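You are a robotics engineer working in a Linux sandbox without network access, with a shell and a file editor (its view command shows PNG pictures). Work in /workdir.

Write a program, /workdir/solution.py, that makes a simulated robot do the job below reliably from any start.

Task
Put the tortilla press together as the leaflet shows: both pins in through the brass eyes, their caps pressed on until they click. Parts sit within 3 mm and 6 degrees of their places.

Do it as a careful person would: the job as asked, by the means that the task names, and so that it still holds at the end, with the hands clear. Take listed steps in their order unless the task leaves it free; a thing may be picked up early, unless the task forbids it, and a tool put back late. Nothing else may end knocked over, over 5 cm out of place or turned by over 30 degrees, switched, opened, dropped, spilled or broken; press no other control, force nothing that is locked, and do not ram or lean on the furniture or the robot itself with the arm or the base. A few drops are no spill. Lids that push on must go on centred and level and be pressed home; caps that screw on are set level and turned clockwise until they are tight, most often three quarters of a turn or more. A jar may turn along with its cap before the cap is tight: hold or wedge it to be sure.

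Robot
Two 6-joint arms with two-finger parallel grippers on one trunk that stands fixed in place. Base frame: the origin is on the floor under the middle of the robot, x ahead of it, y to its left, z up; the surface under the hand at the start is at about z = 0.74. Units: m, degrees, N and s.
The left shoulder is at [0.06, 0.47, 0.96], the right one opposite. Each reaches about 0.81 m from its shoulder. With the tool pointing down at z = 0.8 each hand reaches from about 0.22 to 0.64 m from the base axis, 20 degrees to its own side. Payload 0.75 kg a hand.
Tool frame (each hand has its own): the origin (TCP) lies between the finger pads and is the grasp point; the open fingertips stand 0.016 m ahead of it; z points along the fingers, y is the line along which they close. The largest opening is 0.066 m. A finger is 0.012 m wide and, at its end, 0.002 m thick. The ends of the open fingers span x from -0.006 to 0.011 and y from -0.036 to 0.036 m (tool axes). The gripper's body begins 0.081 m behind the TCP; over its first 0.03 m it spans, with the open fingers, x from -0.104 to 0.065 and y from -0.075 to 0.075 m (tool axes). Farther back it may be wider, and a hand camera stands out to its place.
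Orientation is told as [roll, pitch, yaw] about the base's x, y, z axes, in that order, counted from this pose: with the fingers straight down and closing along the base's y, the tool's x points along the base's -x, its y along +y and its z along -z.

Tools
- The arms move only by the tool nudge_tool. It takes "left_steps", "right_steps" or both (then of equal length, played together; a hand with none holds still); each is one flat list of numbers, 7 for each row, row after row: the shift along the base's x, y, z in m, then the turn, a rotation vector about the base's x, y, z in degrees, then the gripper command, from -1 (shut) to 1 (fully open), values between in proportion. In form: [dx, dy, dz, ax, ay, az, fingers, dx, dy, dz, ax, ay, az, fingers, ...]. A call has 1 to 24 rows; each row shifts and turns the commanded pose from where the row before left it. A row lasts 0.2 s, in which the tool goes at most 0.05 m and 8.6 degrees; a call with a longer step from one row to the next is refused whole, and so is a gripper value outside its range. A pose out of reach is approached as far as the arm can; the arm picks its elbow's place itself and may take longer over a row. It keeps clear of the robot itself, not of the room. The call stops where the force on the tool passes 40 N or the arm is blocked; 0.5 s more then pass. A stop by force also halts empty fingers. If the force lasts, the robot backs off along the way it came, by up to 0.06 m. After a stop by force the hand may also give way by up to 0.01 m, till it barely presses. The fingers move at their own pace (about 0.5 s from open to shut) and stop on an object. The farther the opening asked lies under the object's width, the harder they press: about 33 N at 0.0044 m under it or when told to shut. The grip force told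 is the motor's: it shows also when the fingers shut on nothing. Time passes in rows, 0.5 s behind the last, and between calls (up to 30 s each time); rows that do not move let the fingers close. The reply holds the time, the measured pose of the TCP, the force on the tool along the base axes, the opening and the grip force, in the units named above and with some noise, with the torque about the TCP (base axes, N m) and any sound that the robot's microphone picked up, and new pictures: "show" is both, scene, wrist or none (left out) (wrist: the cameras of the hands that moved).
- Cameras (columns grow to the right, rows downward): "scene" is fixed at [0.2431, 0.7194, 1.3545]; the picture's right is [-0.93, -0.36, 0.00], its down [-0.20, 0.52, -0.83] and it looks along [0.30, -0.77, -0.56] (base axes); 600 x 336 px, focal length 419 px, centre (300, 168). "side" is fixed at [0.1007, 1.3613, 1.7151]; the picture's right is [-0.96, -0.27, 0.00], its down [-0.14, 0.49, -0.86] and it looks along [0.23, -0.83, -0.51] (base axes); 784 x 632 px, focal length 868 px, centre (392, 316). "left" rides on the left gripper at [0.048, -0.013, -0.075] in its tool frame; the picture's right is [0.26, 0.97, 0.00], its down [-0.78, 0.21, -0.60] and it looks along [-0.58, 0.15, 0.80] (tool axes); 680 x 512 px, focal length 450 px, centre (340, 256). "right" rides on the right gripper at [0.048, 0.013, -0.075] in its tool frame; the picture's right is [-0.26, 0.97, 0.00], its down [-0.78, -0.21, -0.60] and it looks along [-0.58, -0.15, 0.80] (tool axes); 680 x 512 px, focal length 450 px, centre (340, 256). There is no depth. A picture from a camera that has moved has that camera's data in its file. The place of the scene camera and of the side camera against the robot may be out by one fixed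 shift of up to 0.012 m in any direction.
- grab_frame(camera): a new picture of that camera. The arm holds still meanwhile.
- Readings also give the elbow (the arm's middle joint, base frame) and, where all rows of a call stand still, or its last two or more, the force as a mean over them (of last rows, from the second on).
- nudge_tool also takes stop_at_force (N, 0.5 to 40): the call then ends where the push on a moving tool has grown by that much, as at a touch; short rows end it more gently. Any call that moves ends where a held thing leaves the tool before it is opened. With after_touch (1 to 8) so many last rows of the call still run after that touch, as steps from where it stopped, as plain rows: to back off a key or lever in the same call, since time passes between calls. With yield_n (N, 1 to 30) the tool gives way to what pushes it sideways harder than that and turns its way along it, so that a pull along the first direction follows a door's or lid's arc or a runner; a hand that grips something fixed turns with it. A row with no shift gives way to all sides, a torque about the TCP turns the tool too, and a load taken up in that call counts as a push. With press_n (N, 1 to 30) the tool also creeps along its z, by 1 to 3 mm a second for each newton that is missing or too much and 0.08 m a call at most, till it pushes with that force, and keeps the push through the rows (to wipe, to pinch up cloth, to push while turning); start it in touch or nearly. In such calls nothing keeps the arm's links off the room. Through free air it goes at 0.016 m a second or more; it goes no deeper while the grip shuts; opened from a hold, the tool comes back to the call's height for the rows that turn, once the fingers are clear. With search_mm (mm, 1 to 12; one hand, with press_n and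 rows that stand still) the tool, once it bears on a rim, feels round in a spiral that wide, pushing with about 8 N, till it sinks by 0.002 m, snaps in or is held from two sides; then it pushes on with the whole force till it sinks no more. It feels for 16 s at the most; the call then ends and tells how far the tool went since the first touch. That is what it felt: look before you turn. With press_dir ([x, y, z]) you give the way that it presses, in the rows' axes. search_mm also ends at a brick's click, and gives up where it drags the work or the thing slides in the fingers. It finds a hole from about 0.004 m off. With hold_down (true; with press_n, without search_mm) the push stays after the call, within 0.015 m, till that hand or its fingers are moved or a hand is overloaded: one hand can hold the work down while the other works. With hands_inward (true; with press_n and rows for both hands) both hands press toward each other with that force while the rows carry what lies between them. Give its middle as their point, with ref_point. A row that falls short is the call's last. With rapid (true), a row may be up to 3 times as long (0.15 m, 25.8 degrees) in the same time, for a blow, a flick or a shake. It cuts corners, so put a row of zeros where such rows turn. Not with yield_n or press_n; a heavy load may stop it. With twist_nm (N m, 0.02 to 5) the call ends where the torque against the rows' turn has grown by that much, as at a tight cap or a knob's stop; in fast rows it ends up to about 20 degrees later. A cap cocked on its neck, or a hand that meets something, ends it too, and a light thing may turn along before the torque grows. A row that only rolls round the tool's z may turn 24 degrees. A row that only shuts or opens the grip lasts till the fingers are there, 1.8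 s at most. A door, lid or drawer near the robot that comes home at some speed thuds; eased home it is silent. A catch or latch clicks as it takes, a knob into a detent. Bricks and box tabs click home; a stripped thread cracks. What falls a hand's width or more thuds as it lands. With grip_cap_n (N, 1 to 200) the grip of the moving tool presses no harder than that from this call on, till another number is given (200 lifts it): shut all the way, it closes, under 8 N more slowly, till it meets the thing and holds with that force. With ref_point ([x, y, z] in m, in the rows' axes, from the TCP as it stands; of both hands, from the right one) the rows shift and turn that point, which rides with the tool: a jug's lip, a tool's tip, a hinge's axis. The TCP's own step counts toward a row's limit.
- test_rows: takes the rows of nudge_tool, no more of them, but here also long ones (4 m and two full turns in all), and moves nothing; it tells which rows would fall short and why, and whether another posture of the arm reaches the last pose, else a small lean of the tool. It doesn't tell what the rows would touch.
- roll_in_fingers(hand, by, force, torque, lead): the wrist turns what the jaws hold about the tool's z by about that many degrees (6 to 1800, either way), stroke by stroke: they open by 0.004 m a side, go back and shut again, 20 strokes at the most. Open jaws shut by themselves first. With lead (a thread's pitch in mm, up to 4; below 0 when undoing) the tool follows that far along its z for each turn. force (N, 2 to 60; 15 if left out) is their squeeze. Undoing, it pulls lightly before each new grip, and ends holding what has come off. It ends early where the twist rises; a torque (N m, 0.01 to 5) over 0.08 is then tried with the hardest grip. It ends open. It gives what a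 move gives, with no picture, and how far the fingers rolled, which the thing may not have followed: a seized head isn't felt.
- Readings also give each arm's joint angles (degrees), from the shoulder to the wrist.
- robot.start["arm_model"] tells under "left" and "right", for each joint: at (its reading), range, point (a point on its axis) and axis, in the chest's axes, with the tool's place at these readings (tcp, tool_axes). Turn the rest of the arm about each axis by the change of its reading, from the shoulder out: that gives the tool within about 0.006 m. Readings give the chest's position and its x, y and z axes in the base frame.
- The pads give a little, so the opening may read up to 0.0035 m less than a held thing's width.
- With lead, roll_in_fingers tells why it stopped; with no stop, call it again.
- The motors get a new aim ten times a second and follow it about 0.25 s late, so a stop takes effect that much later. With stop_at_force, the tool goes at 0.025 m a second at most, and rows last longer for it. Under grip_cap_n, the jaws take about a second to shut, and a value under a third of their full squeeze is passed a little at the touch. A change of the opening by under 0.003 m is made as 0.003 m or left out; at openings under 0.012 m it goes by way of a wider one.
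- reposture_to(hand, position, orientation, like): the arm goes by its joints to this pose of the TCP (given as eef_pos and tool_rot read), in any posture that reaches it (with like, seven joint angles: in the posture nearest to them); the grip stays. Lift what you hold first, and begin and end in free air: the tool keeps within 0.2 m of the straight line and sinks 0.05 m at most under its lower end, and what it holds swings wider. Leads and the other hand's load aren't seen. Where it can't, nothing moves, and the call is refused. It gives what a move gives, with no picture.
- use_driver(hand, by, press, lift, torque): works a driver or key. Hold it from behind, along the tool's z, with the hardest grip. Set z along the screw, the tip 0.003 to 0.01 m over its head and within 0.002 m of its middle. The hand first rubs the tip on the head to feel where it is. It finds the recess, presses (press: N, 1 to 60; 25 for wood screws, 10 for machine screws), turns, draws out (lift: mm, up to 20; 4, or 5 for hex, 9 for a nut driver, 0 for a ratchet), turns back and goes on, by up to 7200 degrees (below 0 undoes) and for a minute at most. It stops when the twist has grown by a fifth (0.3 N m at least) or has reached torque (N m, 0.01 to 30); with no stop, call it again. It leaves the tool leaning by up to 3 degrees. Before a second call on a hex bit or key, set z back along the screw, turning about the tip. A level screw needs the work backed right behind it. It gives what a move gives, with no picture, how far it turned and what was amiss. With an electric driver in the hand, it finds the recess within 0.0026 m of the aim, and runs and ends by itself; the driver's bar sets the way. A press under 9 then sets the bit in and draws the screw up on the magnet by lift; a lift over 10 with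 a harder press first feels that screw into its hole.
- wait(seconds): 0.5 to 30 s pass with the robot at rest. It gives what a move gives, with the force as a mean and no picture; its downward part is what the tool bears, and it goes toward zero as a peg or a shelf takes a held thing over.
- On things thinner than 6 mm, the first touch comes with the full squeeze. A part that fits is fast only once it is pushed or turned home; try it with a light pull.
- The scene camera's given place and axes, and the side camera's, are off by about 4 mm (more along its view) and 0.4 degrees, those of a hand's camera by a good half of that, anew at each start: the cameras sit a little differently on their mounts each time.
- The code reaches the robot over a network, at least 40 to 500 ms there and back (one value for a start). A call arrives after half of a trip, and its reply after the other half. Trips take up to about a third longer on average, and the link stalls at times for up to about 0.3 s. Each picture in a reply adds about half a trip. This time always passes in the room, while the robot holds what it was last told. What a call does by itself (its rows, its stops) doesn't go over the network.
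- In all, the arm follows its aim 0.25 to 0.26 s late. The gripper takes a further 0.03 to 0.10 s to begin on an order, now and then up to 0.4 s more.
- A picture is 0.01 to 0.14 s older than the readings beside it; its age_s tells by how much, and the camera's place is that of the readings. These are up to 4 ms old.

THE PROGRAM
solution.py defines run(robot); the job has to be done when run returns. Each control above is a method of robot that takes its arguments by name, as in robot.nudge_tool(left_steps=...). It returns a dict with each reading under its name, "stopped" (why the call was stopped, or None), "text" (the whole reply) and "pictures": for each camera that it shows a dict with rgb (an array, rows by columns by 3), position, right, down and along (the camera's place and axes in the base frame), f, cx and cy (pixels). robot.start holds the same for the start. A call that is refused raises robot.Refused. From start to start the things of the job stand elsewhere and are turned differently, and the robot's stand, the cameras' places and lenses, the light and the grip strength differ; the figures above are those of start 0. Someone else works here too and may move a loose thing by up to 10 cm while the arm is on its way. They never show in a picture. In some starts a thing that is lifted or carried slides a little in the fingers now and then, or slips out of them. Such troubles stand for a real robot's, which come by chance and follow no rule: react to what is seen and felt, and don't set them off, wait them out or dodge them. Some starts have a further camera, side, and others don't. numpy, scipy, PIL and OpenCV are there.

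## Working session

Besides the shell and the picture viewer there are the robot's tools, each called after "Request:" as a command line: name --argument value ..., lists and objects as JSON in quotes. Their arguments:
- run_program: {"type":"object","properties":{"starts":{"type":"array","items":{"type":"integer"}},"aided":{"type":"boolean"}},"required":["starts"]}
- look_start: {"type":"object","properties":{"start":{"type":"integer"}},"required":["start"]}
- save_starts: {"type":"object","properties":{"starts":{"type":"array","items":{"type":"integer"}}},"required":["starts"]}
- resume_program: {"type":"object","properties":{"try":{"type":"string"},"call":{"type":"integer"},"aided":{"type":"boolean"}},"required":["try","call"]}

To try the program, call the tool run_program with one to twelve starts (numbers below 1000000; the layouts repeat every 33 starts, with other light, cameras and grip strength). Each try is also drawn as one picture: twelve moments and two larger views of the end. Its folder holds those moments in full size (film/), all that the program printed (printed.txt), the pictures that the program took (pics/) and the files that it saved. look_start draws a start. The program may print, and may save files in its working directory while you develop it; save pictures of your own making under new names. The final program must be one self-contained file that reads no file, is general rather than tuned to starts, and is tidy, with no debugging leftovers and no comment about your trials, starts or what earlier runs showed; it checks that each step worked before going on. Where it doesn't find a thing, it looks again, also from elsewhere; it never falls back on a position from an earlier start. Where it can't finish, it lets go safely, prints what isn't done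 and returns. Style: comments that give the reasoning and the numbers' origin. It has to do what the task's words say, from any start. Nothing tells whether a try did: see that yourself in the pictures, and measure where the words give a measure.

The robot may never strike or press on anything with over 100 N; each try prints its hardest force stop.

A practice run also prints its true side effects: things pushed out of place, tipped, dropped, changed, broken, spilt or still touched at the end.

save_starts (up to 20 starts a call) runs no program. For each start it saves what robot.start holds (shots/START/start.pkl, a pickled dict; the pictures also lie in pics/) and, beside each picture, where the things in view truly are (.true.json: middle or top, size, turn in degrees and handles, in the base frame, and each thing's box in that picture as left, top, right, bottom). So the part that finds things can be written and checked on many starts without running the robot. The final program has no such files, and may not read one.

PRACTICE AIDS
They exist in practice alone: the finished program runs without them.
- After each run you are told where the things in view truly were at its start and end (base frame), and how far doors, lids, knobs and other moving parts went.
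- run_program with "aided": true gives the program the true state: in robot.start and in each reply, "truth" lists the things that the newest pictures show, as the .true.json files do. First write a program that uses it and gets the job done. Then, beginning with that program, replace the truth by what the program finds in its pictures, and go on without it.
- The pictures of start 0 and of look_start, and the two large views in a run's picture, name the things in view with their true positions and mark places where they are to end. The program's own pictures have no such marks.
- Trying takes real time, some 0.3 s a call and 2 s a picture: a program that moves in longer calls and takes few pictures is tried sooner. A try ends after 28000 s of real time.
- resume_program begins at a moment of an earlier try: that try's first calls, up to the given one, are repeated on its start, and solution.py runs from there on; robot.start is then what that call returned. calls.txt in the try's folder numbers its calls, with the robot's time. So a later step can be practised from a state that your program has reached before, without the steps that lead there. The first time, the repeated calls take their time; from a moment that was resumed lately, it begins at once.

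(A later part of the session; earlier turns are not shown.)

```bash
cd /workdir && cat src/40_world.py
```

```text
# ------------------------------------------------------------------------------ what is where

def links(side, q):
    """The frames of upper arm, forearm and tool at joint angles q; `side` is 1 for the right arm, else -1."""
    q = np.moveaxis(np.asarray(q, float), -1, 0)
    upper = shift(60, -470 * side, 960) @ turn("z", side * q[0]) @ turn("y", q[1])
    fore = upper @ shift(59.55, 0, 300) @ turn("y", q[2]) @ turn("z", side * q[3])
    return upper, fore, fore @ shift(z=300) @ turn("y", q[4]) @ turn("z", side * q[5]) @ shift(z=199.7)


def joints_for(side, T):
    """The joint angles that give tool pose T, with the elbow up. Out of reach, the elbow is straight."""
    wrist = T[..., :3, 3] - 199.7 * T[..., :3, 2] - (60, -470 * side, 960)
    reach, upper, crook = length(wrist), np.hypot(59.55, 300), np.arctan2(59.55, 300)
    swing = np.arctan2(wrist[..., 1], wrist[..., 0])
    bend = np.arccos(np.clip((reach ** 2 - upper ** 2 - 300 ** 2) / (600 * upper), -1, 1))
    lean = np.arccos(wrist[..., 2] / reach) - np.arctan2(300 * np.sin(bend), upper + 300 * np.cos(bend))
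    R = inverse(turn("z", swing / RAD) @ turn("y", (lean + bend) / RAD)) @ T
    return np.stack([side * swing, lean - crook, bend + crook, side * np.arctan2(R[..., 1, 2], R[..., 0, 2]),
                     np.arccos(np.clip(R[..., 2, 2], -1, 1)), side * np.arctan2(R[..., 2, 1], -R[..., 2, 0])], -1) / RAD


def spread_of(distance, angle):
    return np.repeat([distance, angle], 3).astype(float)


UPPER_ARM = [box(ROBOT, (-25, 25), (-25, 25), (0, 270)), box(ROBOT, (-25, 90), (-45, 45), (250, 330))]
FOREARM = [box(ROBOT, (-22, 22), (-25, 25), (0, 200)), box(ROBOT, (-28, 28), (-55, 55), (190, 320))]


class Linkage:
    """Where an arm's tool is, going by its joints. Each joint's zero and the arm's foot are a little off."""

    def __init__(self, world, side):
        self.world, self.side = world, side
        self.joints, self.errors = np.zeros(6), np.zeros(9)
        self.rows = world.enlist(self, (1.2, 1.0, 1.2, 3.2, 3.0, 3.2, 6, 6, 6))

    def links(self, q):
        return [shift(*self.errors[6:]) @ T for T in links(self.side, q + self.errors[:6])]

    def joints_for(self, T):
        return joints_for(self.side, shift(*-self.errors[6:]) @ T) - self.errors[:6]

    def set(self, joints):
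        self.joints = joints
        self.upper, self.fore, self.pose = self.links(joints)

    def jacobian(self):
        """The tool's twist, in its own frame, for a degree of each joint."""
        moved = inverse(self.pose) @ self.links(self.joints + 1e-3 * np.eye(6))[2]
        return np.c_[moved[:, :3, 3], moved[:, (2, 0, 1), (1, 2, 0)] / RAD].T / 1e-3

    def slopes(self):
        J = np.zeros((6, len(self.world.covariance)))
        J[:, self.rows] = np.c_[self.jacobian(), np.r_[self.pose[:3, :3].T, np.zeros((3, 3))]]
        return J

    def correct(self, step):
        self.errors = self.errors + step
        self.set(self.joints)


class Frame:
    """A pose that is being estimated: `local` in its parent's frame, or in the room's if it has no parent."""

    def __init__(self, world, parent, local, spread):
        self.world, self.parent, self.local = world, parent, local
        self.rows = world.enlist(self, spread)

    @property
    def pose(self):
        return self.parent.pose @ self.local if self.parent else self.local

    def slopes(self):
        """How the pose's twist depends on the filter's errors."""
        J = np.eye(len(self.world.covariance))[self.rows]
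        return J + adjoint(inverse(self.local)) @ self.parent.slopes() if self.parent else J

    def seen_from(self, other):
        """The pose in another frame, with its slopes."""
        if other is None:
            return self.pose, self.slopes()
        T = inverse(other.pose) @ self.pose
        return T, self.slopes() - adjoint(inverse(T)) @ other.slopes()

    def doubt(self, other, point=(0, 0, 0)):
        """The covariance of one of this frame's points against another frame, in the room's axes."""
        H = self.pose[:3, :3] @ adjoint(shift(*-np.array(point)))[:3] @ self.seen_from(other)[1]
        return H @ self.world.covariance @ H.T

    def correct(self, step):
        self.local = self.local @ twist_pose(step)

    def loosen(self, spread, frame=np.eye(4)):
        """Allows for an unseen motion, whose spread is told in a frame within this one."""
        A = adjoint(frame) * spread
        self.world.covariance[self.rows, self.rows] += A @ A.T

    def attach(self, parent):
        self.local, H = self.seen_from(parent)
        self.parent = parent
        self.world.recast(self.rows, H)

    def restart(self, parent, local, spread, frame=np.eye(4)):
        self.parent, self.local = parent, local
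        self.world.recast(self.rows, 0)
        self.loosen(spread, frame)


class Camera(Frame):
    def __init__(self, world, name, parent, local, spread):
        super().__init__(world, parent, local, spread)
        self.name, self.grey = name, BOARD_RGB

    def balance(self, picture):
        """Takes the board's colour as this camera sees it: the commonest near-grey before the robot."""
        pixels = picture.project(apply(inverse(self.pose), grid(range(260, 680, 5), range(-450, 450, 5), [BOARD])))
        pixels = pixels[picture.holds(pixels)]
        if len(pixels):
            logs = read(picture.logs, pixels[None])[0]
            for slack in (1.0, 0.6, 0.35):
                r, g, b = (logs - self.grey).T
                near = (abs(r) < 0.25 + 0.15 * slack) & (abs(r - g) < 0.12 * slack) & (abs(g - b) < 0.09 * slack)
                if near.sum() > 200:
                    self.grey = np.median(logs[near], 0)


class Thing(Frame):
    def __init__(self, world, kind):
        super().__init__(world, None, shift(), np.zeros(6))
        self.kind, self.solids = kind, MODELS[kind]
        self.skin = skin_of(self.solids)
        self.middle = (self.skin.min(0) + self.skin.max(0)) / 2
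        self.small = kind in ("block", "pin", "cap")
        self.known = self.fallen = False
        self.fits = []
        self.lookalikes = LOOKALIKES.get(kind, shift([0]))
        self.votes = np.zeros(len(self.lookalikes))         # the evidence for each

    @property
    def body(self):
        return self.solids, self.pose

    @property
    def postures(self):
        return (POSTURES if self.fallen else RESTS)[self.kind]

    @property
    def placed(self):
        """Whether it is known, and so is any part that it sits in."""
        return self.known and (not isinstance(self.parent, Thing) or self.parent.placed)

    @property
    def loose(self):
        return self.kind in GRIPS and not self.parent

    @property
    def seen(self):
        """Whether the latest pictures showed it where it is thought to be."""
        return any(fit.quality > FAIR_FIT for fit in self.fits)

    @property
    def missed(self):
        """Whether they should have shown it, and did not."""
        return not self.seen and any(fit.size > (12 if self.small else 50) for fit in self.fits)

    @property
    def ambiguous(self):
        return (self.votes[1:] > -0.12).any()

    def tell_ends(self, fit):
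        """Changes to a lookalike pose once the holes speak for that."""
        turns = self.lookalikes
        if len(turns) > 1 and not isinstance(self.parent, Thing):
            votes = self.votes + np.array([fit.holes(T) for T in fit.pose @ turns])
            best = votes.argmax() if votes.max() > votes[0] + 0.1 else 0
            self.votes = np.maximum(votes[np.arange(len(turns)) ^ best] - votes[best], -0.6)
            if best:
                self.local = self.local @ turns[best]
                self.world.recast(self.rows, adjoint(inverse(turns[best])) @ np.eye(len(self.world.covariance))[self.rows])
                self.loosen(spread_of(0.7, 0.1))

    def jolt(self, share=1.0):
        """Allows for what a knock or a slip may do to a part in its seat, in the fingers or on the table."""
        if isinstance(self.parent, Thing):
            self.loosen(share * (spread_of(3, 4) if self.small else np.array([2, 2, 1, 1, 0.5, 1.5])), shift(*self.middle))
        elif self.parent:
            self.loosen(share * np.array([7, 1, 7, 3, 12, 3]), inverse(self.local) @ shift(*PINCH))
        else:
            level = inverse(self.pose) @ shift(*apply(self.pose, self.middle))
            self.loosen(share * np.array([7, 7, 0.3, 0.3, 0.3, 5]), level)


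# Right fits mostly score 0.5 to 0.9, wrong ones under 0.3. Where a thing is expected, less will do.
FAIR_FIT, GOOD_FIT = 0.34, 0.44
LYING = np.array([60, 60, 0.5, 0.5, 0.5, 30])
LYING_ANYHOW = np.array([60, 60, 8, 8, 8, 30])


class World:
    """A Kalman filter over the errors of all the frames."""

    def __init__(self):
        self.covariance, self.members, self.arms = np.zeros((0, 0)), [], []
        # The large things come first, as their fits narrow the search for the small ones.
        self.things = [Thing(self, kind) for kind in
                       ("base", "plate", "board", "lever", "leaflet", "block", "pin", "pin", "cap", "cap")]
        self.base, self.plate, self.board, self.lever, self.leaflet, self.block = self.things[:6]
        self.pins, self.caps = self.things[6:8], self.things[8:]
        self.reserved = []                  # room in which nothing is to be set down

    def enlist(self, member, spread):
        rows = slice(len(self.covariance), len(self.covariance) + len(spread))
        self.covariance = np.pad(self.covariance, (0, len(spread)))
        self.covariance[rows, rows] = np.diag(np.square(spread))
        self.members.append(member)
        return rows

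    def recast(self, rows, H):
        F = np.eye(len(self.covariance))
        F[rows] = H
        self.covariance = F @ self.covariance @ F.T

    def bodies(self, without=()):
        return [thing.body for thing in self.things if thing.placed and thing not in without]

    def missing(self):
        return [thing for thing in self.things if not thing.known and thing is not self.leaflet]

    def lose(self, thing):
        """Forgets where a thing is. It may have come to lie anyhow."""
        thing.attach(None)
        thing.known, thing.fallen = False, thing is not self.base

    def measure(self, frame, origin, information, pull):
        """Takes in a measured twist of `frame` against `origin`, as its information and that times the twist."""
        T, H = frame.seen_from(origin)
        shared = self.covariance @ H.T
        spread = H @ shared
        damping = np.linalg.inv(np.eye(6) + information @ spread)
        wanted = T @ twist_pose(spread @ damping @ pull)
        gain = shared @ np.linalg.inv(spread + 1e-9 * np.eye(6))
        # The errors are too large for one linear step to land on the wanted pose.
        for _ in range(3):
            step = gain @ twist_of(inverse(frame.pose) @ (origin.pose if origin else np.eye(4)) @ wanted)
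            for member in self.members:
                member.correct(step[member.rows])
        H = frame.seen_from(origin)[1]
        shared = self.covariance @ H.T
        loss = shared @ np.linalg.solve(np.eye(6) + information @ H @ shared, information) @ shared.T
        self.covariance = self.covariance - (loss + loss.T) / 2

    def absorb(self, frame, fit):
        """Takes in a fit, allowing for what the model and the readings may be off by."""
        eye = inverse(fit.pose)[:3, 3]
        sight = fit.centre - eye
        # An outline a little too wide or narrow looks like a change of distance.
        depth = sight * (0.15 + 0.2 * length(sight) / fit.picture.f) / fit.extent
        noise = np.diag(spread_of(0.1 + 0.0006 * length(sight), 0.1 + 8 / fit.extent) ** 2)
        noise[:3, :3] += np.outer(depth, depth)
        A = adjoint(shift(*fit.centre))
        damping = np.linalg.inv(np.eye(6) + fit.information @ A @ noise @ A.T)
        self.measure(frame, fit.picture.camera, damping @ fit.information, damping @ fit.pull)

    def others(self, thing, camera):
        """Everything else that a camera may see, in its frame."""
        bodies = self.bodies(without=[thing])
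        for arm in self.arms:
            bodies += [(arm.fingers, arm.tool.pose)] if arm.camera is camera else arm.bodies()
        back = inverse(camera.pose)
        return [(solids, back @ T) for solids, T in bodies]

    def fit(self, picture, thing, search=None):
        T, H = thing.seen_from(picture.camera)
        spread = H @ self.covariance @ H.T + np.diag(spread_of(0.2, 0.1) ** 2)
        return Fit(picture, thing.solids, T, spread, self.others(thing, picture.camera), search)

    def track(self, thing, pictures, choosy=True):
        """Fits a thing in each picture in turn, and returns those in which it was too vague for that."""
        vague = []
        for picture in pictures:
            fit = self.fit(picture, thing)
            # A short piece of outline matches something anywhere, given enough leeway.
            if choosy and fit.size < 6 + 2.5 * fit.leeway:
                vague.append(picture)
                continue
            thing.fits = thing.fits + [fit]
            if fit.quality > FAIR_FIT:
                self.absorb(thing, fit)
                thing.tell_ends(fit)
        return vague

    def match(self, thing):
        """The latest fits' quality, as a mean that a single bad one spoils. The fitted plate counts with the base."""
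        fits = thing.fits + [self.fit(fit.picture, self.plate) for fit in thing.fits if self.plate.parent is thing]
        weights = np.sqrt([fit.size + 1e-6 for fit in fits])
        return np.exp(np.log([max(fit.quality, 0.1) for fit in fits]) @ weights / weights.sum())

    def pursue(self, thing, pictures, doubted):
        """Tracks a thing where it is expected or, if all the pictures together like that much better, a little way off."""
        start, fresh = self.snapshot(), not thing.fits
        vague = self.track(thing, pictures)
        shown, size = [fit.picture for fit in thing.fits], sum(fit.size for fit in thing.fits)
        if fresh and (size > 15 if doubted else size > 80 and thing.loose) and self.match(thing) < 0.65:
            best, record = self.snapshot(), max(self.match(thing) + 0.12, GOOD_FIT)
            for first in range(len(shown)):
                self.restore(start)
                thing.jolt()
                self.track(thing, shown[first:] + shown[:first], choosy=False)
                match = self.match(thing)
                if match > record and sum(fit.size for fit in thing.fits) > 0.6 * size:
                    best, record = self.snapshot(), match
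            self.restore(best)
        return vague

    def observe(self, pictures, things, doubted=()):
        for thing in self.things:
            thing.fits = []
            thing.loosen(spread_of(0.06, 0.02))
        tasks = {thing: pictures for thing in self.things if thing.placed and thing in things}
        # What was too vague at first gets a second turn, when the rest has shown where the camera is.
        for _ in range(2):
            tasks = {thing: self.pursue(thing, left, thing in doubted) for thing, left in tasks.items()}

    def find_in_hand(self, thing, picture):
        """A thing that has swung far round in the fingers is looked for at a fan of angles."""
        thing.jolt()
        best = thing.local
        for thing.local in shift(*PINCH) @ turn("y", np.arange(-80, 81, 16)) @ shift(*-PINCH) @ best:
            fit = self.fit(picture, thing)
            if fit.size > 25 and fit.quality > max([GOOD_FIT] + [old.quality for old in thing.fits]):
                best, thing.fits = thing.local, [fit]
        thing.local = best
        if thing.seen:
            self.absorb(thing, thing.fits[0])

    def levels_for(self, thing):
        """The heights of the surfaces on which a thing may lie."""
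        if thing in (self.board, self.leaflet):
            return [TABLE]
        if thing.fallen:
            return [BOARD, TABLE, BOARD + 22, BOARD + 42]
        if thing.small:
            return [BOARD, TABLE] + [self.plate.pose[2, 3] + 16] * self.plate.known
        return [BOARD]

    def places(self, picture, kind, rest, level, near):
        """Level frames on a grid, where the picture might show such a thing resting."""
        if kind == "board":
            x, y, yaw = grid(range(330, 630, 12), range(-220, 221, 12), range(-105, -74, 3)).T
        elif kind == "leaflet":
            x, y, yaw = (grid(range(230, 430, 12), range(-360, 361, 15), range(-120, -59, 5))
                         + (*self.board.pose[:2, 3], 0)).T
        else:
            # Some pixel of the thing's most telling colour must show this point of it.
            colour = WALNUT if kind in ("base", "plate") else MODELS[kind][0].colour
            points = top_view(kind, rest)[colour]
            anchor = points[np.minimum(length(points - points[:, None]), 15).sum(1).argmin()]
            step, turns = (8, 60) if colour == WALNUT else (4, 48 if kind == "pin" else 16)
            if self.board.known:
                spots = apply(self.board.pose, grid(range(-470, 471, step), range(-230, 311, step), [0]))
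            else:
                spots = grid(range(220, 780, step), range(-560, 561, step), [0.0])
            spots[:, 2] = level + anchor[2]
            pixels = picture.project(apply(inverse(picture.camera.pose), spots))
            spots = spots[picture.holds(pixels) & (picture.like(colour, pixels) > 0.5)]
            if near is not None:
                spots = spots[length(spots[:, :2] - near[:2]) < 150]
            return (shift(*spots.T)[:, None] @ turn("z", np.arange(turns) * 360 / turns) @ shift(*-anchor)).reshape(-1, 4, 4)
        return shift(x, y, level) @ turn("z", yaw)

    def proposals(self, picture, thing, near):
        """Poses at which the picture's colours suit the thing, the best and most varied first."""
        found, picture = [], picture.for_search(self.others(thing, picture.camera))
        for (rest, posture), level in itertools.product(enumerate(thing.postures), self.levels_for(thing)):
            places = self.places(picture, thing.kind, rest, level, near)
            if self.board.known and thing is not self.leaflet:
                # Something has to bear the thing, and nothing to be in its way.
                skin = apply(posture, thing.skin)
                feet = apply(places, [skin[skin[:, 2] < 6.5].mean(0) * (1, 1, 0)])
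                overhang = 8 + 0.4 * np.ptp(thing.skin, axis=0).max() * thing.fallen
                borne = level == TABLE or gap(feet, self.bodies(), overhang + 1) < overhang
                places = places[borne & (gap(feet + 6 * Z, self.bodies(), 1) > -3.5)]
            for rank, (score, T) in enumerate(rank_by_colour(picture, thing.kind, rest, places, 8)):
                found.append((score * (0.9 if rest else 1) * 0.96 ** rank, T))
        return [T for _, T in sorted(found, key=lambda item: -item[0])]

    def snapshot(self):
        return self.covariance.copy(), [dict(vars(member)) for member in self.members]

    def restore(self, snapshot):
        self.covariance = snapshot[0].copy()
        for member, state in zip(self.members, snapshot[1]):
            vars(member).update(state)

    def try_pose(self, thing, T, spread, pictures, tried):
        """Fits a thing from the pose T in the first picture, then in the rest, and tells how well they bear it out."""
        level = inverse(T) @ shift(*apply(T, thing.middle))
        thing.restart(None, T, spread, level)
        leeway = (25, 8, 0.5, 0.1, 0.1, 2) if thing is self.board else np.minimum(spread, (5, 5, 3, 3, 3, 7 if thing is self.block else 4))
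        A = adjoint(level) * leeway
        fit = self.fit(pictures[0], thing, search=A @ A.T)
        marks = apply(pictures[0].camera.pose @ fit.pose, thing.skin[::7])
        if fit.quality < GOOD_FIT or fit.weakest < 0.3 or any(length(marks - old).max() < 2.5 for old in tried):
            return 0.0
        # A glimpse is not enough: with its shaft out of sight, any cap would pass for a pin.
        if thing.small and fit.share_in_view() < 0.6:
            return 0.0
        tried.append(marks)
        self.absorb(thing, fit)
        thing.votes = -0.6 * abs((T @ thing.lookalikes)[:, 2, 0]) * (not thing.fallen)  # only a fall rolls the lever over
        thing.tell_ends(fit)
        thing.known, thing.fits = True, [fit]
        self.track(thing, pictures[1:], choosy=False)
        # A pose that is free to lean fits a little better anyway, and one sunk in something else cannot be right.
        sunk = -gap(apply(thing.pose, thing.skin), self.bodies([thing]), -2) - 2
        bar = 0.35 + (0.06 + 0.015 * sunk) * (spread is LYING_ANYHOW)
        return sum(np.sqrt(fit.size) * (fit.quality - bar) for fit in thing.fits if fit.size >= 3)

    def find(self, thing, pictures, nearby=False):
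        """Looks for a thing afresh. Of the poses that any picture suggests, takes the one they all bear out best."""
        former, near = ([thing.pose], apply(thing.pose, thing.middle)) if nearby else ([], None)
        thing.fits = []
        best = self.snapshot()
        thing.known = False
        start = self.snapshot()
        record, tried = 0.0, []
        for first, picture in enumerate(pictures):
            self.restore(start)
            poses = self.proposals(picture, thing, near)[:10 + (5 if nearby else 2) * len(thing.postures)]
            for T, spread in itertools.product(former + poses, [LYING, LYING_ANYHOW][:1 + thing.fallen]):
                self.restore(start)
                score = self.try_pose(thing, T, spread, pictures[first:] + pictures[:first], tried)
                if score > record:
                    record, best = score, self.snapshot()
        self.restore(best)
        for twin in self.things:
            if record > 0 and twin.kind == thing.kind and twin is not thing and twin.known and twin.loose \
                    and length((twin.pose - thing.pose)[:3, 3]) < 19:
                self.lose(twin)
        return record > 0
```

```bash
cd /workdir && cat src/65_grasp.py src/70_rig.py
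```

```text
class Seat:
    """A part's place in the press, and the straight way into it.

    `poses` are the part's equally good poses in the host's frame. The part comes in against the
    direction `out`; its point `lead` meets the mouth when it has `mouth` mm still to go. A fork
    has its back in the direction `wall`.
    """

    def __init__(self, name, things, host, poses, out, mouth, lead, wall=np.zeros(3)):
        self.name, self.things, self.host, self.poses = name, things, host, np.reshape(poses, (-1, 4, 4))
        self.out, self.mouth, self.lead, self.wall = out, mouth, np.array(lead, float), wall
        self.round = len(self.poses) > 2
        self.part = None                # the part that has been seen to sit there

    def nearest(self, T):
        """The one of the poses that is most like T, in the host's frame."""
        return self.poses[np.einsum("ij,nij->n", (inverse(self.host.pose) @ T)[:3, :3], self.poses[:, :3, :3]).argmax()]

    def misfit(self, thing, point=None):
        """How far a point of a thing, if none is given the leading one, is from its place along the host's axes,
        and how far the thing is turned."""
        T, wanted = inverse(self.host.pose) @ thing.pose, self.nearest(thing.pose)
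        angle = angle_between(T[:3, 0], X) if self.round else length(difference(T, wanted)[3:])
        point = self.lead if point is None else point
        return apply(T, point) - apply(wanted, point), angle

    def holds(self, thing):
        """The task allows 3 mm and 6 degrees; a little is kept in hand for the picture's error."""
        # Of a fitted pin only the head shows. That tells little of its lean, which the bores see to anyway.
        miss, angle = self.misfit(thing, (0, 0, 0) if self.round else None)
        if thing.fits:
            # A picture tells distance only to about 2 per cent.
            camera = max(thing.fits, key=lambda fit: fit.size * fit.quality).picture.camera
            sight = (thing.pose - camera.pose)[:3, 3] @ self.host.pose[:3, :3]
            miss -= sight * np.clip(miss @ sight / (sight @ sight), -0.02, 0.02)
        # A part can be off only toward the seat's open sides; any other way, it is the picture that errs.
        loose = length(np.maximum([miss @ self.out, -miss @ self.wall], 0))
        return thing.placed and loose < 2.6 and length(miss) < 7 and angle < (12 if self.round else 5.5)

    def swing(self):
        """How far the fitted bar's middle is off the press's middle line."""
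        return abs(apply(inverse(self.host.pose) @ self.part.pose, self.part.middle)[0])

    def depth(self, thing, aside=3.0):
        """How far a thing is in the mouth, if it is in line with it."""
        miss, angle = self.misfit(thing)
        in_line = thing.placed and length(np.cross(miss, self.out)) < aside and angle < 25 and miss @ self.out > -6
        return self.mouth - miss @ self.out if in_line else -np.inf

    def tool_pose(self, thing, wanted, left):
        """Where the hand is when the part that it holds has `left` mm to go to the pose `wanted`."""
        return self.host.pose @ shift(*self.out * left) @ wanted @ inverse(thing.local)

    @property
    def outward(self):
        return self.host.pose[:3, :3] @ self.out


def seats_of(world):
    """The seats in the leaflet's order."""
    base, rolls = world.base, turn("x", np.arange(0, 360, 7.5))

    def pin_and_cap(name, bore):
        return [Seat(name + " pin", world.pins, base, bore @ shift(CHEEK + 10) @ rolls, X, -TIP - 10, (TIP, 0, 0)),
                Seat(name + " cap", world.caps, base, bore @ shift(-CHEEK - 10.7) @ rolls, -X, 11.3, (10, 0, 0))]

    return [Seat("top plate", [world.plate], base, PLATE_SEAT, Z, 24, (0, 0, 28), Y),
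            *pin_and_cap("hinge", HINGE),
            Seat("wear block", [world.block], world.plate, SOCKET @ turn("z", [0, 180]), Z, 12, (0, 0, -12)),
            Seat("lever", [world.lever], base, FULCRUM @ turn("y", [0, 180]), Z, 26, (0, 0, 0), -Y),
            *pin_and_cap("lever", FULCRUM)]


@functools.lru_cache(maxsize=None)
def grasps(kind):
    """Tool poses in a thing's frame, with the width held and what speaks against fitting the part so held."""
    rows = []
    for (grip, width, depth), tilt, flip in itertools.product(GRIPS[kind], np.arange(0, 360, 7.5), (0, 180)):
        lean = abs(wrap(2 * tilt)) / 2
        # The corners of the fingertips, 11 mm apart, stay 2 mm short of what the thing lies on.
        beyond = min((depth - 2 - 5.5 * np.sin(lean * RAD)) / max(np.cos(lean * RAD), 0.3), 10)
        G = grip @ turn("y", 180 + tilt) @ turn("z", flip) @ shift(-PINCH[0], 0, beyond - 16)
        if kind in ("pin", "cap"):
            # Leaning back from the fork leaves room for the other hand, and lets the camera sight along the pin.
            ahead = grip[:3, 0] @ G[:3, :3]
            pitch = np.arctan2(ahead[2], -ahead[0]) / RAD
            cost = ((pitch - (38 if kind == "pin" else 46)) / 16) ** 2 if 10 < pitch < 65 else np.inf
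        else:
            cost = (lean / 70) ** 2 + length(grip[:3, 3] - GRIPS[kind][0][0][:3, 3]) / 50
            if kind != "block" and G[1, 0] * grip[1, 3] < 0:
                cost += 0.4                 # the hand's camera looks away from the round end
            if width == 40:
                cost += 1.0                 # held by its ends, the block can slip along the watching hand's line of sight
        rows.append((G, width, cost))
    return tuple(map(np.array, zip(*rows)))


def resting_places(world, thing, rests):
    """Poses in which a thing could be set down: on the board, or on the top plate if it is small."""
    # On the board a thing may overhang, so long as its middle stays well inside the edge.
    surfaces = [(world.board, shift(z=12), (308, 132), 22)]
    if thing.small and world.plate.parent is world.base:
        surfaces += [(world.plate, shift(x, -103, 16), (12, 60), 12) for x in (-50, 50)]
    places = []
    for (under, surface, half, step), rest in itertools.product(surfaces, rests):
        x, y, yaw = grid(*(range(-h, h + 1, step) for h in half), range(0, 360, 30)).T
        T = under.pose @ surface @ shift(x, y) @ turn("z", yaw) @ shift(*-apply(rest, thing.middle)[:2]) @ rest
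        others = world.bodies([thing, world.board, under]) + [(under.solids[1:], under.pose)] + world.reserved
        T = T[gap(apply(T, [thing.middle]), others) > 20]
        if thing.kind == "pin":
            ends = apply(shift(z=-14) @ T, [[0, 0, 0], [TIP, 0, 0]])
            T = T[(gap(ends[:, :, None], [under.body]) < -2).all(1)]
        for stride in (15, 2):
            T = T[gap(apply(T, thing.skin[::stride]), others, 14) > 13]
        places.append(T)
    return np.concatenate(places)


def exposure(world, thing, places):
    """What speaks against these resting places: near the board's edge a thing might come to fall off the table."""
    outermost = (abs(apply(inverse(world.board.pose) @ places, thing.skin[::5])[..., :2]) - (340, 165)).max((1, 2))
    return np.maximum(outermost + 40, 0) / 80


def backed_off(tool, distance):
    """The pose from which the hand comes at a grasp: along its fingers, and a little from above."""
    return pose(tool[..., :3, :3], tool[..., :3, 3] + distance * unit(0.35 * Z - tool[..., :3, 2]))


def opening_for(arm, tool, width, bodies):
    """The widest of a few openings with which the hand can come to a grasp and leave it, or None."""
    q = arm.joints_for(np.array([backed_off(tool, d) for d in (0, 12, 30, 60)]))
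    return next((w for w in (width + 24, width + 15, width + 8) if clearance(arm, q, bodies, w, False, 4).min() > 0.3), None)


def easiest(arm, tools, widths, costs, bodies):
    """Of these grasps in the room, the number and the cost of the easiest that the hand has room for."""
    costs = costs + strain(arm.joints_for(tools), 2) + strain(arm.joints_for(backed_off(tools, 60)), 2)
    for i in np.argsort(costs)[:min(150, np.isfinite(costs).sum())]:
        if opening_for(arm, tools[i], widths[i], bodies):
            return i, costs[i]
    return None, np.inf


def spare_place(arm):
    """Where the arm can most easily set down what it holds."""
    thing = arm.held
    places = resting_places(arm.world, thing, RESTS[thing.kind][:3])
    tools = places @ inverse(thing.local)
    costs = travel(arm.joints, arm.joints_for(tools)) / 500 + 4 * tools[:, 2, 1] ** 2 + exposure(arm.world, thing, places)
    best, _ = easiest(arm, tools, np.full(len(tools), round(arm.width)), costs, obstacles(arm, other_arm=False))
    if best is None:
        raise Trouble(f"there is no room for the {thing.kind}")
    return places[best]


class Transfer:
    """The first move of the easiest way to bring a thing to its seat, by way of up to two resting places.

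    Gives the arm, the grasp, the width held, the whole way's cost and either the resting `place` or,
    if the thing can go straight to its seat, None there. What lies too far off or too near something
    else is approached with a `skew`, and is tipped square by the fingers as they shut.
    """

    LEANS = np.array([0, -12, 12, -24, 24])
    SKEWS = shift(*PINCH) @ shift(z=-20 * abs(np.sin(LEANS * RAD))) @ turn("x", LEANS) @ shift(*-PINCH)

    def __init__(self, world, thing, seat, base_pose=None):
        self.world, self.thing, self.seat, self.arms = world, thing, seat, world.arms
        arms, self.later = world.arms, base_pose is not None
        self.tools, self.widths, fitting = grasps(thing.kind)
        host = seat.host.pose
        self.coming = []
        if self.later:
            host = base_pose if seat.host is world.base else base_pose @ PLATE_SEAT
            self.coming = [(world.base.solids, base_pose), (world.plate.solids, base_pose @ PLATE_SEAT)]
        self.out = host[:3, :3] @ seat.out
        rests = [RESTS[thing.kind][i] for i in {"pin": [1], "block": [1, 2], "lever": [0, 1]}.get(thing.kind, [0])]
        self.poses = [np.array([thing.pose] * len(self.SKEWS)), host @ seat.poses, resting_places(world, thing, rests)]
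        self.tables = [np.hstack([self.costs(arm, poses, stage) for arm in arms]) for stage, poses in enumerate(self.poses)]
        self.tables[0] += abs(self.LEANS[:, None]) / 4
        self.tables[1] += np.tile(fitting, len(arms))
        self.tables[2] += exposure(world, thing, self.poses[2])[:, None] / 2
        # Testing for room is slow, so only the best way's steps are tested, until one way passes.
        has_room = functools.lru_cache(maxsize=None)(self.has_room)
        for _ in range(400):
            self.cost, steps = self.best_way()
            blocked = next((step for step in steps if not has_room(*step)), None)
            if blocked is None:
                break
            self.tables[blocked[0]][blocked[1:]] = np.inf
        if blocked or not steps:
            raise Trouble(f"no hand can bring the {thing.kind} to its place")
        hand, grasp = divmod(steps[0][2], len(self.tools))
        self.arm, self.grasp, self.width = arms[hand], self.tools[grasp], self.widths[grasp]
        self.place = self.poses[2][steps[2][1]] if len(steps) > 2 else None
        self.skew = self.SKEWS[steps[0][1]]
        self.steps = steps

    def costs(self, arm, poses, stage):
        """The strain of each grasp at each pose; stage 0 is where the thing lies, 1 its seat, 2 a resting place."""
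        up = poses[:, 2, :3]
        # What lies loose is taken with the fingers closing level, or they would roll it over.
        slant = abs(up @ self.tools[:, :3, 1].T)
        usable = (up @ self.tools[:, :3, 2].T < -0.45) & (slant < (0.85 if stage == 1 else slant.min(initial=1) + 0.25))
        if stage == 1 and self.thing is self.world.lever:
            usable |= slant > 0.85              # one that lay on its side goes in with the hand level
        tools = poses[np.nonzero(usable)[0]] @ self.tools[np.nonzero(usable)[1]]
        if stage == 0:
            tools = tools @ self.SKEWS[np.nonzero(usable)[0]]
        before = shift(*self.out * (self.seat.mouth + 15)) @ tools if stage == 1 else backed_off(tools, 60)
        table = np.full(usable.shape, np.inf, np.float32)
        table[usable] = strain(arm.joints_for(np.array([tools, before])), 5 if stage else 1).sum(0) + tools[:, 2, 1] ** 2
        return table

    def best_way(self):
        """The least cost, and its steps as (stage, pose, hand and grasp): the two ends, then the resting places."""
        starts, seats, rests = self.tables
        start, end = starts.min(0), seats.min(0)

        def way(cost, first, last, *stops):
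            return cost, [(0, starts[:, first].argmin(), first), (1, seats[:, last].argmin(), last), *((2, *stop) for stop in stops)]

        def cheapest(extra):
            columns = np.r_[np.nonzero(np.isfinite(extra))[0], 0]
            sums = rests[:, columns] + extra[columns]
            return sums.min(1) + 2, columns[sums.argmin(1)]        # setting a thing down counts as 2

        ways = [way(np.inf if self.later else (start + end).min(), *[(start + end).argmin()] * 2)]
        if ways[0][0] > 2 and len(rests):
            (there, first), (onward, last) = cheapest(start), cheapest(end)
            a = (there + onward).argmin()
            ways.append(way(there[a] + onward[a] - 2, first[a], last[a], (a, first[a]), (a, last[a])))
            if min(ways[0][0], ways[1][0]) > 6:
                into, out_of = rests + there[:, None], rests + onward[:, None]
                middle = (into.min(0) + out_of.min(0)).argmin()
                a, b = into[:, middle].argmin(), out_of[:, middle].argmin()
                ways.append(way(into[a, middle] + out_of[b, middle], first[a], last[b],
                                (a, first[a]), (a, middle), (b, middle), (b, last[b])))
        cost, steps = min(ways, key=lambda found: found[0])
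        return cost, steps if np.isfinite(cost) else []

    def has_room(self, stage, row, column):
        hand, grasp = divmod(column, len(self.tools))
        arm, T, width = self.arms[hand], self.poses[stage][row], self.widths[grasp]
        bodies = obstacles(arm, [self.thing], other_arm=False) + [(self.thing.solids, T)]
        tool = T @ self.tools[grasp] @ self.SKEWS[0 if stage else row]
        if stage == 2 and clearance(arm, arm.joints_for(tool), self.coming, width + 15, False) < 6:
            return False
        if stage == 1 and self.later:
            return True
        if stage == 1:
            q = arm.joints_for(shift(*np.outer(self.out, np.linspace(0, self.seat.mouth + 15, 4))) @ tool)
            if clearance(arm, q, bodies[:-1], width, False, 4).min() < 0.3:
                return False
        return opening_for(arm, tool, width, bodies) is not None


def slid(start, goal, shares, early=0.0):
    """Poses of the base on its way over the board; with `early` above 0 it turns before it shifts."""
    shares = np.asarray(shares, float)
    bow = early * shares * (1 - shares)
    x, y = (start[:2, 3] + np.multiply.outer(shares - bow, goal[:2, 3] - start[:2, 3])).T
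    return shift(x, y, start[2, 3]) @ turn("z", (shares + bow) * wrap(yaw_of(goal) - yaw_of(start))) @ pose(start[:3, :3])


def awkwardness(T):
    """What speaks against working on the base at this pose.

    The shoulders are 940 mm apart, so both hands get at the farther fork with ease only if it is
    about midway between them and at most 520 mm ahead, with its bore running across.
    """
    x, y, _ = max((T @ HINGE)[:3, 3], (T @ FULCRUM)[:3, 3], key=lambda point: point[0])
    return (max(x - 520, 0) / 35) ** 2 + (y / 35) ** 2 + ((abs(yaw_of(T)) - 90) / 12) ** 2


def working_place(world):
    """Where to slide the base: the pose, how early to turn it, and the loose things that are in the way."""
    start, options = world.base.pose, []
    loose = [thing for thing in world.things if thing.known and thing.loose and thing is not world.base]
    # The base's middle stays 65 mm inside the board's edge, so that it cannot tip.
    nearest = world.board.pose[0, 3] - 100
    for x, y, yaw, early in itertools.product((420, 440, 460), (-40, -20, 0, 20, 40), (-90, 90), (0, -1, 1)):
        goal = shift(max(x, nearest), y, start[2, 3]) @ turn("z", yaw)
        swept = inverse(slid(start, goal, np.linspace(0.1, 1, 10), early))

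        def room(thing, frames):
            return (abs(apply(frames @ thing.pose, thing.skin)[..., :2]) - (90, 125)).max(-1).min()

        # Beside the finished press, a finger needs 17 mm to get down to what lies there.
        in_way = [thing for thing in loose
                  if room(thing, swept) < min(14, room(thing, inverse(start)) - 1) or room(thing, swept[-1]) < 23]
        # With the eyes to the left, both pins and both caps have to change hands.
        cost = awkwardness(goal) + 0.6 * len(in_way) + (wrap(yaw - yaw_of(start)) / 75) ** 2 + 3 * (yaw > 0) + 0.1 * abs(early)
        options.append((cost, goal, early, in_way))
    return min(options, key=lambda option: option[0])[1:]


def drag_grip(world, goal, early):
    """The arm, grasp and width by which to slide the base, and its poses as far as that arm can take it."""
    way = slid(world.base.pose, goal, np.linspace(0, 1, 13), early)
    tools, widths, _ = grasps("base")
    options = []
    for arm, (G, width) in itertools.product(world.arms, zip(tools, widths)):
        if G[2, 2] < -0.6:
            strains = np.maximum.accumulate(strain(arm.joints_for(way @ G), 4))
            for last in (4, 8, 12):
                # The base follows the fork that has farther to go more willingly.
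                moved = length((way[last] @ G - way[0] @ G)[:3, 3])
                options.append((strains[last] - last / 6 - moved / 40, arm, G, width, way[:last + 1]))
    for cost, arm, G, width, poses in sorted(options, key=lambda option: option[0]):
        bodies = obstacles(arm, [world.base], other_arm=False)
        if np.isfinite(cost + strain(arm.joints_for(backed_off(poses[[0, -1]] @ G, 60))).sum()) \
                and all(opening_for(arm, T @ G, width, bodies + [(world.base.solids, T)]) for T in poses[::4]):
            return arm, G, width, poses
    raise Trouble("no hand can get at the base")


# ------------------------------------------------------------------------------------ moving

class Trouble(Exception):
    """A step did not go as planned."""


PARKED = np.array([5.0, -28, 112, 0, 85, 0])
NO_PUSH = np.zeros(3)


class Rig:
    """Moves the arms along joint paths, making up for their sag and friction."""

    def __init__(self, robot):
        self.robot, self.world = robot, World()
        self.arms = [Arm(self.world, name, robot.start) for name in ("left", "right")]
        self.clicked = False
        for arm in self.arms:
            self.recommand(arm)
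        self.follow({arm: [arm.joints + (0, -10, 4, 0, 0, 0), PARKED] for arm in self.arms})

    def take(self, reply):
        self.clicked |= any(sound in reply["text"].partition("heard:")[2] for sound in ("snap", "click"))
        for arm in self.arms:
            arm.read(reply)

    def recommand(self, arm):
        """The robot does not tell its commanded pose, so at the start and after a stop it is given a known one."""
        arm.command, arm.lean = arm.joints - arm.lag[:, 0], np.zeros(6)
        T = links(arm.side, arm.command)[2]
        angles = Rotation.from_matrix(T[:3, :3] * (-1, 1, -1)).as_euler("xyz", degrees=True)
        try:
            self.take(self.robot.reposture_to(hand=arm.name, position=list(T[:3, 3] / 1000), orientation=list(angles)))
        except self.robot.Refused:
            arm.lag_covariance[:, 0, 0] += 1

    def send(self, commands):
        """Plays each arm's joint commands, a row for each or as many as the limits of a row demand."""
        rows = {}
        for arm, path in commands.items():
            rows[arm] = [arm.command]
            for command in path:
                step = difference(*links(arm.side, [command, rows[arm][-1]])[2])
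                pieces = int(max(length(step[:3]) / 47, length(step[3:]) / 8.1)) + 1
                rows[arm] += list(np.linspace(rows[arm][-1], command, pieces + 1)[1:])
        count = max(map(len, rows.values())) + 1        # two rows at rest give the force as a mean
        for first in range(0, count, 24):
            steps = {}
            for arm, path in rows.items():
                part = [path[min(i, len(path) - 1)] for i in range(first, min(first + 24, count) + 1)]
                tools, arm.command = links(arm.side, part)[2], part[-1]
                steps[arm.name + "_steps"] = [float(value) for a, b in zip(tools, tools[1:]) for value in
                                              (*difference(b, a) * spread_of(0.001, 1), 2 * arm.opening / OPEN - 1)]
            reply = self.robot.nudge_tool(**steps)
            self.take(reply)
            if reply["stopped"] or "out of reach" in reply["text"]:
                for arm in commands:
                    self.recommand(arm)
                raise Trouble(reply["stopped"] or "a pose was out of reach")

    def follow(self, ways, pace=40.0, pushes=None):
        """Leads arms through their postures, about `pace` mm to a row.

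        Arms that may touch something are given `pushes`, the forces they are to press with. What they
        then lag is the work's doing, so nothing is learnt from it.
        """
        commands, before = {}, {arm: arm.joints for arm in ways}
        for arm, way in ways.items():
            corners = [arm.joints, *way]
            path = np.vstack([np.linspace(a, b, int(travel(a, b) / 15) + 2) for a, b in zip(corners, corners[1:])])
            tools = links(arm.side, path)[2]
            moves = np.array([difference(b, a) for a, b in zip(tools, tools[1:])])
            rows = np.r_[0, np.cumsum(np.maximum(length(moves[:, :3]) / pace, length(moves[:, 3:]) / min(pace / 4, 7)))]
            # The first and last rows are short ones, so that nothing is jerked.
            shares = np.cumsum([0.4, *np.ones(int(rows[-1] + 0.2)), 0.4])
            wanted = np.array([np.interp(shares / shares[-1] * rows[-1], rows, angles) for angles in path.T]).T
            commands[arm] = arm.commands_for(wanted, pushes[arm] if pushes else NO_PUSH)
        self.send(commands)
        if not pushes:
            for arm in ways:
                arm.learn_lag(before[arm])

    def go(self, arm, postures):
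        """Takes the arm through free air to the first of the postures that it can get to."""
        for margin, goal in itertools.product((36, 20, 8), postures[:4]):
            way = route(arm, goal, margin)
            if way is not None:
                return self.follow({arm: way}, 24 if arm.held else 40)
        raise Trouble(f"the {arm.name} arm has no free way")

    def slide(self, arm, goal, pace=10.0, push=None):
        self.follow({arm: arm.line_to(goal)}, pace, None if push is None else {arm: push})

    def settle(self, arm, goal, tolerance, point=PINCH, along=Z):
        """Goes to a pose, again and again until a point of the hand is close enough, above all across `along`."""
        for _ in range(7):
            self.slide(arm, goal, 6)
            miss = apply(goal, point) - apply(arm.tool.pose, point)
            if length(miss - 0.5 * along * (miss @ along)) < tolerance:
                break

    def creep(self, arm, start, direction, distance, limit, step=2.5):
        """Advances from the pose `start` in short steps, pushing harder where it sticks, up to the limit in N.

        Returns how far it got.
        """
        gone, push = (arm.tool.pose - start)[:3, 3] @ direction, 0.0
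        for _ in range(int(2 * distance / step) + 16):
            self.slide(arm, shift(*direction * min(gone + step, distance + 1)) @ start, 2, direction * push)
            gained = (arm.tool.pose - start)[:3, 3] @ direction - gone
            gone += gained
            if gone > distance - 0.5 or (gained < 0.4 and push == limit):
                break
            # Sideways the arm yields 3 mm to the newton, so a push that moves it is changed only gently.
            push = np.clip(push + (1 + 0.4 * push if gained < 0.4 else 0.3 * (0.8 * step - gained)), 0, limit)
        self.world.base.jolt(0.08)
        return gone

    def squeeze(self, arm, brace, direction):
        """Presses two hands toward each other, harder and harder, and tells whether something clicked."""
        self.clicked = False
        for force in range(3, 31, 3):
            try:
                self.follow({arm: [arm.joints], brace: [brace.joints]}, 2, {arm: force * direction, brace: -force * direction})
            except Trouble:
                break
            if self.clicked:
                break
        self.relax(arm, brace)
        return self.clicked

    def relax(self, *arms):
        """Takes all push off the arms, so that they do not spring when the fingers open."""
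        for arm in arms:
            arm.lean = np.zeros(6)
        self.send({arm: np.linspace(arm.command, arm.joints - arm.lag[:, 0], 5)[1:] for arm in arms})

    def grip(self, arm, opening):
        arm.opening = min(opening, OPEN)
        self.send({arm: [arm.command] * 3})
```

```bash
cd /workdir && for s in 70 72 74 76; do echo == $s; grep -a -E "FORCED|TRUE|TROUBLE|Trouble" runs/019_start$s/trace.txt | cut -c1-170 | tail -14; done; ls runs/019_start72 | head -20
```

```text
== 70
 402      FORCED DROP block 0.65 [540.6 -56.3 871.3] w 0.0
 402      TROUBLE forced drop of the block
 407    TRUE block [538. -53. 791.] yaw -95.0 tilt 0
 431       TRUE block [536. -56. 823.] yaw -95.0 tilt 2
 434      TRUE block [472.  31. 850.] yaw -88.0 tilt 0
 443      TRUE block [474.  30. 835.] yaw -88.0 tilt 1
 457      TRUE block [473.  30. 823.] yaw -88.0 tilt 1
 468      TRUE block [474.  30. 819.] yaw -88.0 tilt 0
 539      FORCED DROP lever 0.98 [444.1  24.5 890.6] w 0.0
 539      TROUBLE forced drop of the lever
 545    TRUE lever [443.  30. 846.] yaw -87.0 tilt 0
 561       TROUBLE no hand can bring the lever to its place
 580       TROUBLE the lever is not where it was
 599       TROUBLE the lever is not where it was
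== 72
 173      TRUE top plate [390.  30. 824.] yaw -86.0 tilt 12
 188      TRUE top plate [393.  30. 817.] yaw -87.0 tilt 18
 194        TROUBLE a pose was out of reach
 196     TRUE top plate [437. 257. 810.] yaw -58.0 tilt 1
 208    TRUE top plate [437. 256. 780.] yaw -58.0 tilt 7
 245       TRUE top plate [434. 257. 827.] yaw -59.0 tilt 7
 248      TRUE top plate [388.  30. 847.] yaw -86.0 tilt 0
 251      TRUE top plate [404.  33. 848.] yaw -86.0 tilt 0
 260      TRUE top plate [403.  29. 825.] yaw -86.0 tilt 9
 286      TRUE top plate [402.  29. 817.] yaw -87.0 tilt 16
 289      TRUE top plate [398.  31. 821.] yaw -87.0 tilt 17
 290       TROUBLE the plate lies badly in the fingers
 290    TROUBLE there is no room for the plate
 298     TROUBLE stopped in row 4 (left hand): the arm was blocked (hand on something outside); the commanded pose is now the measured one
== 74
 529       TRUE block [ 600. -110.  804.] yaw -141.0 tilt 91
 531       TRUE block [412.  56. 842.] yaw 33.0 tilt 89
 543       TRUE block [417.  55. 803.] yaw 0.0 tilt 90
 555       TRUE block [416.  54. 849.] yaw 22.0 tilt 90
 560      TRUE block [463.   9. 847.] yaw -88.0 tilt 1
 569      TRUE block [465.   6. 834.] yaw -87.0 tilt 2
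 576      TRUE block [465.   7. 823.] yaw -87.0 tilt 1
 588      TRUE block [467.   6. 818.] yaw -87.0 tilt 1
 604      FORCED DROP lever 0.65 [435.4 -21.2 988.9] w 0.0
 604      TROUBLE forced drop of the lever
 610    TRUE lever [439. -19. 848.] yaw -95.0 tilt 11
 626       TROUBLE the lever is not where it was
 646       TROUBLE the lever is not where it was
 665       TROUBLE the lever is not where it was
== 76
 405      FORCED DROP block 0.87 [491.6 -20.1 889.9] w 0.0
 405      TROUBLE forced drop of the block
 411    TRUE block [490. -38. 805.] yaw 66.0 tilt 90
 436       TRUE block [491. -38. 849.] yaw 49.0 tilt 90
 440      TRUE block [479.  -5. 850.] yaw -92.0 tilt 2
 449      TRUE block [483.  -5. 835.] yaw -92.0 tilt 2
 462      TRUE block [482.  -6. 824.] yaw -92.0 tilt 1
 476      TRUE block [483.  -5. 819.] yaw -92.0 tilt 0
 492      FORCED DROP lever 0.80 [427.7 -31.2 923.6] w 0.0
 492      TROUBLE forced drop of the lever
 498    TRUE lever [431. -31. 854.] yaw -92.0 tilt 12
 512       TROUBLE the lever is not where it was
 529       TROUBLE no hand can bring the lever to its place
 545       TROUBLE the lever is not where it was
calls.txt
film
film.png
o004.jpg
o005.jpg
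o008.jpg
o010.jpg
o014.jpg
o016.jpg
o019.jpg
o021.jpg
o023.jpg
o025.jpg
o027.jpg
o029.jpg
o032.jpg
o034.jpg
o037.jpg
o039.jpg
o043.jpg
```

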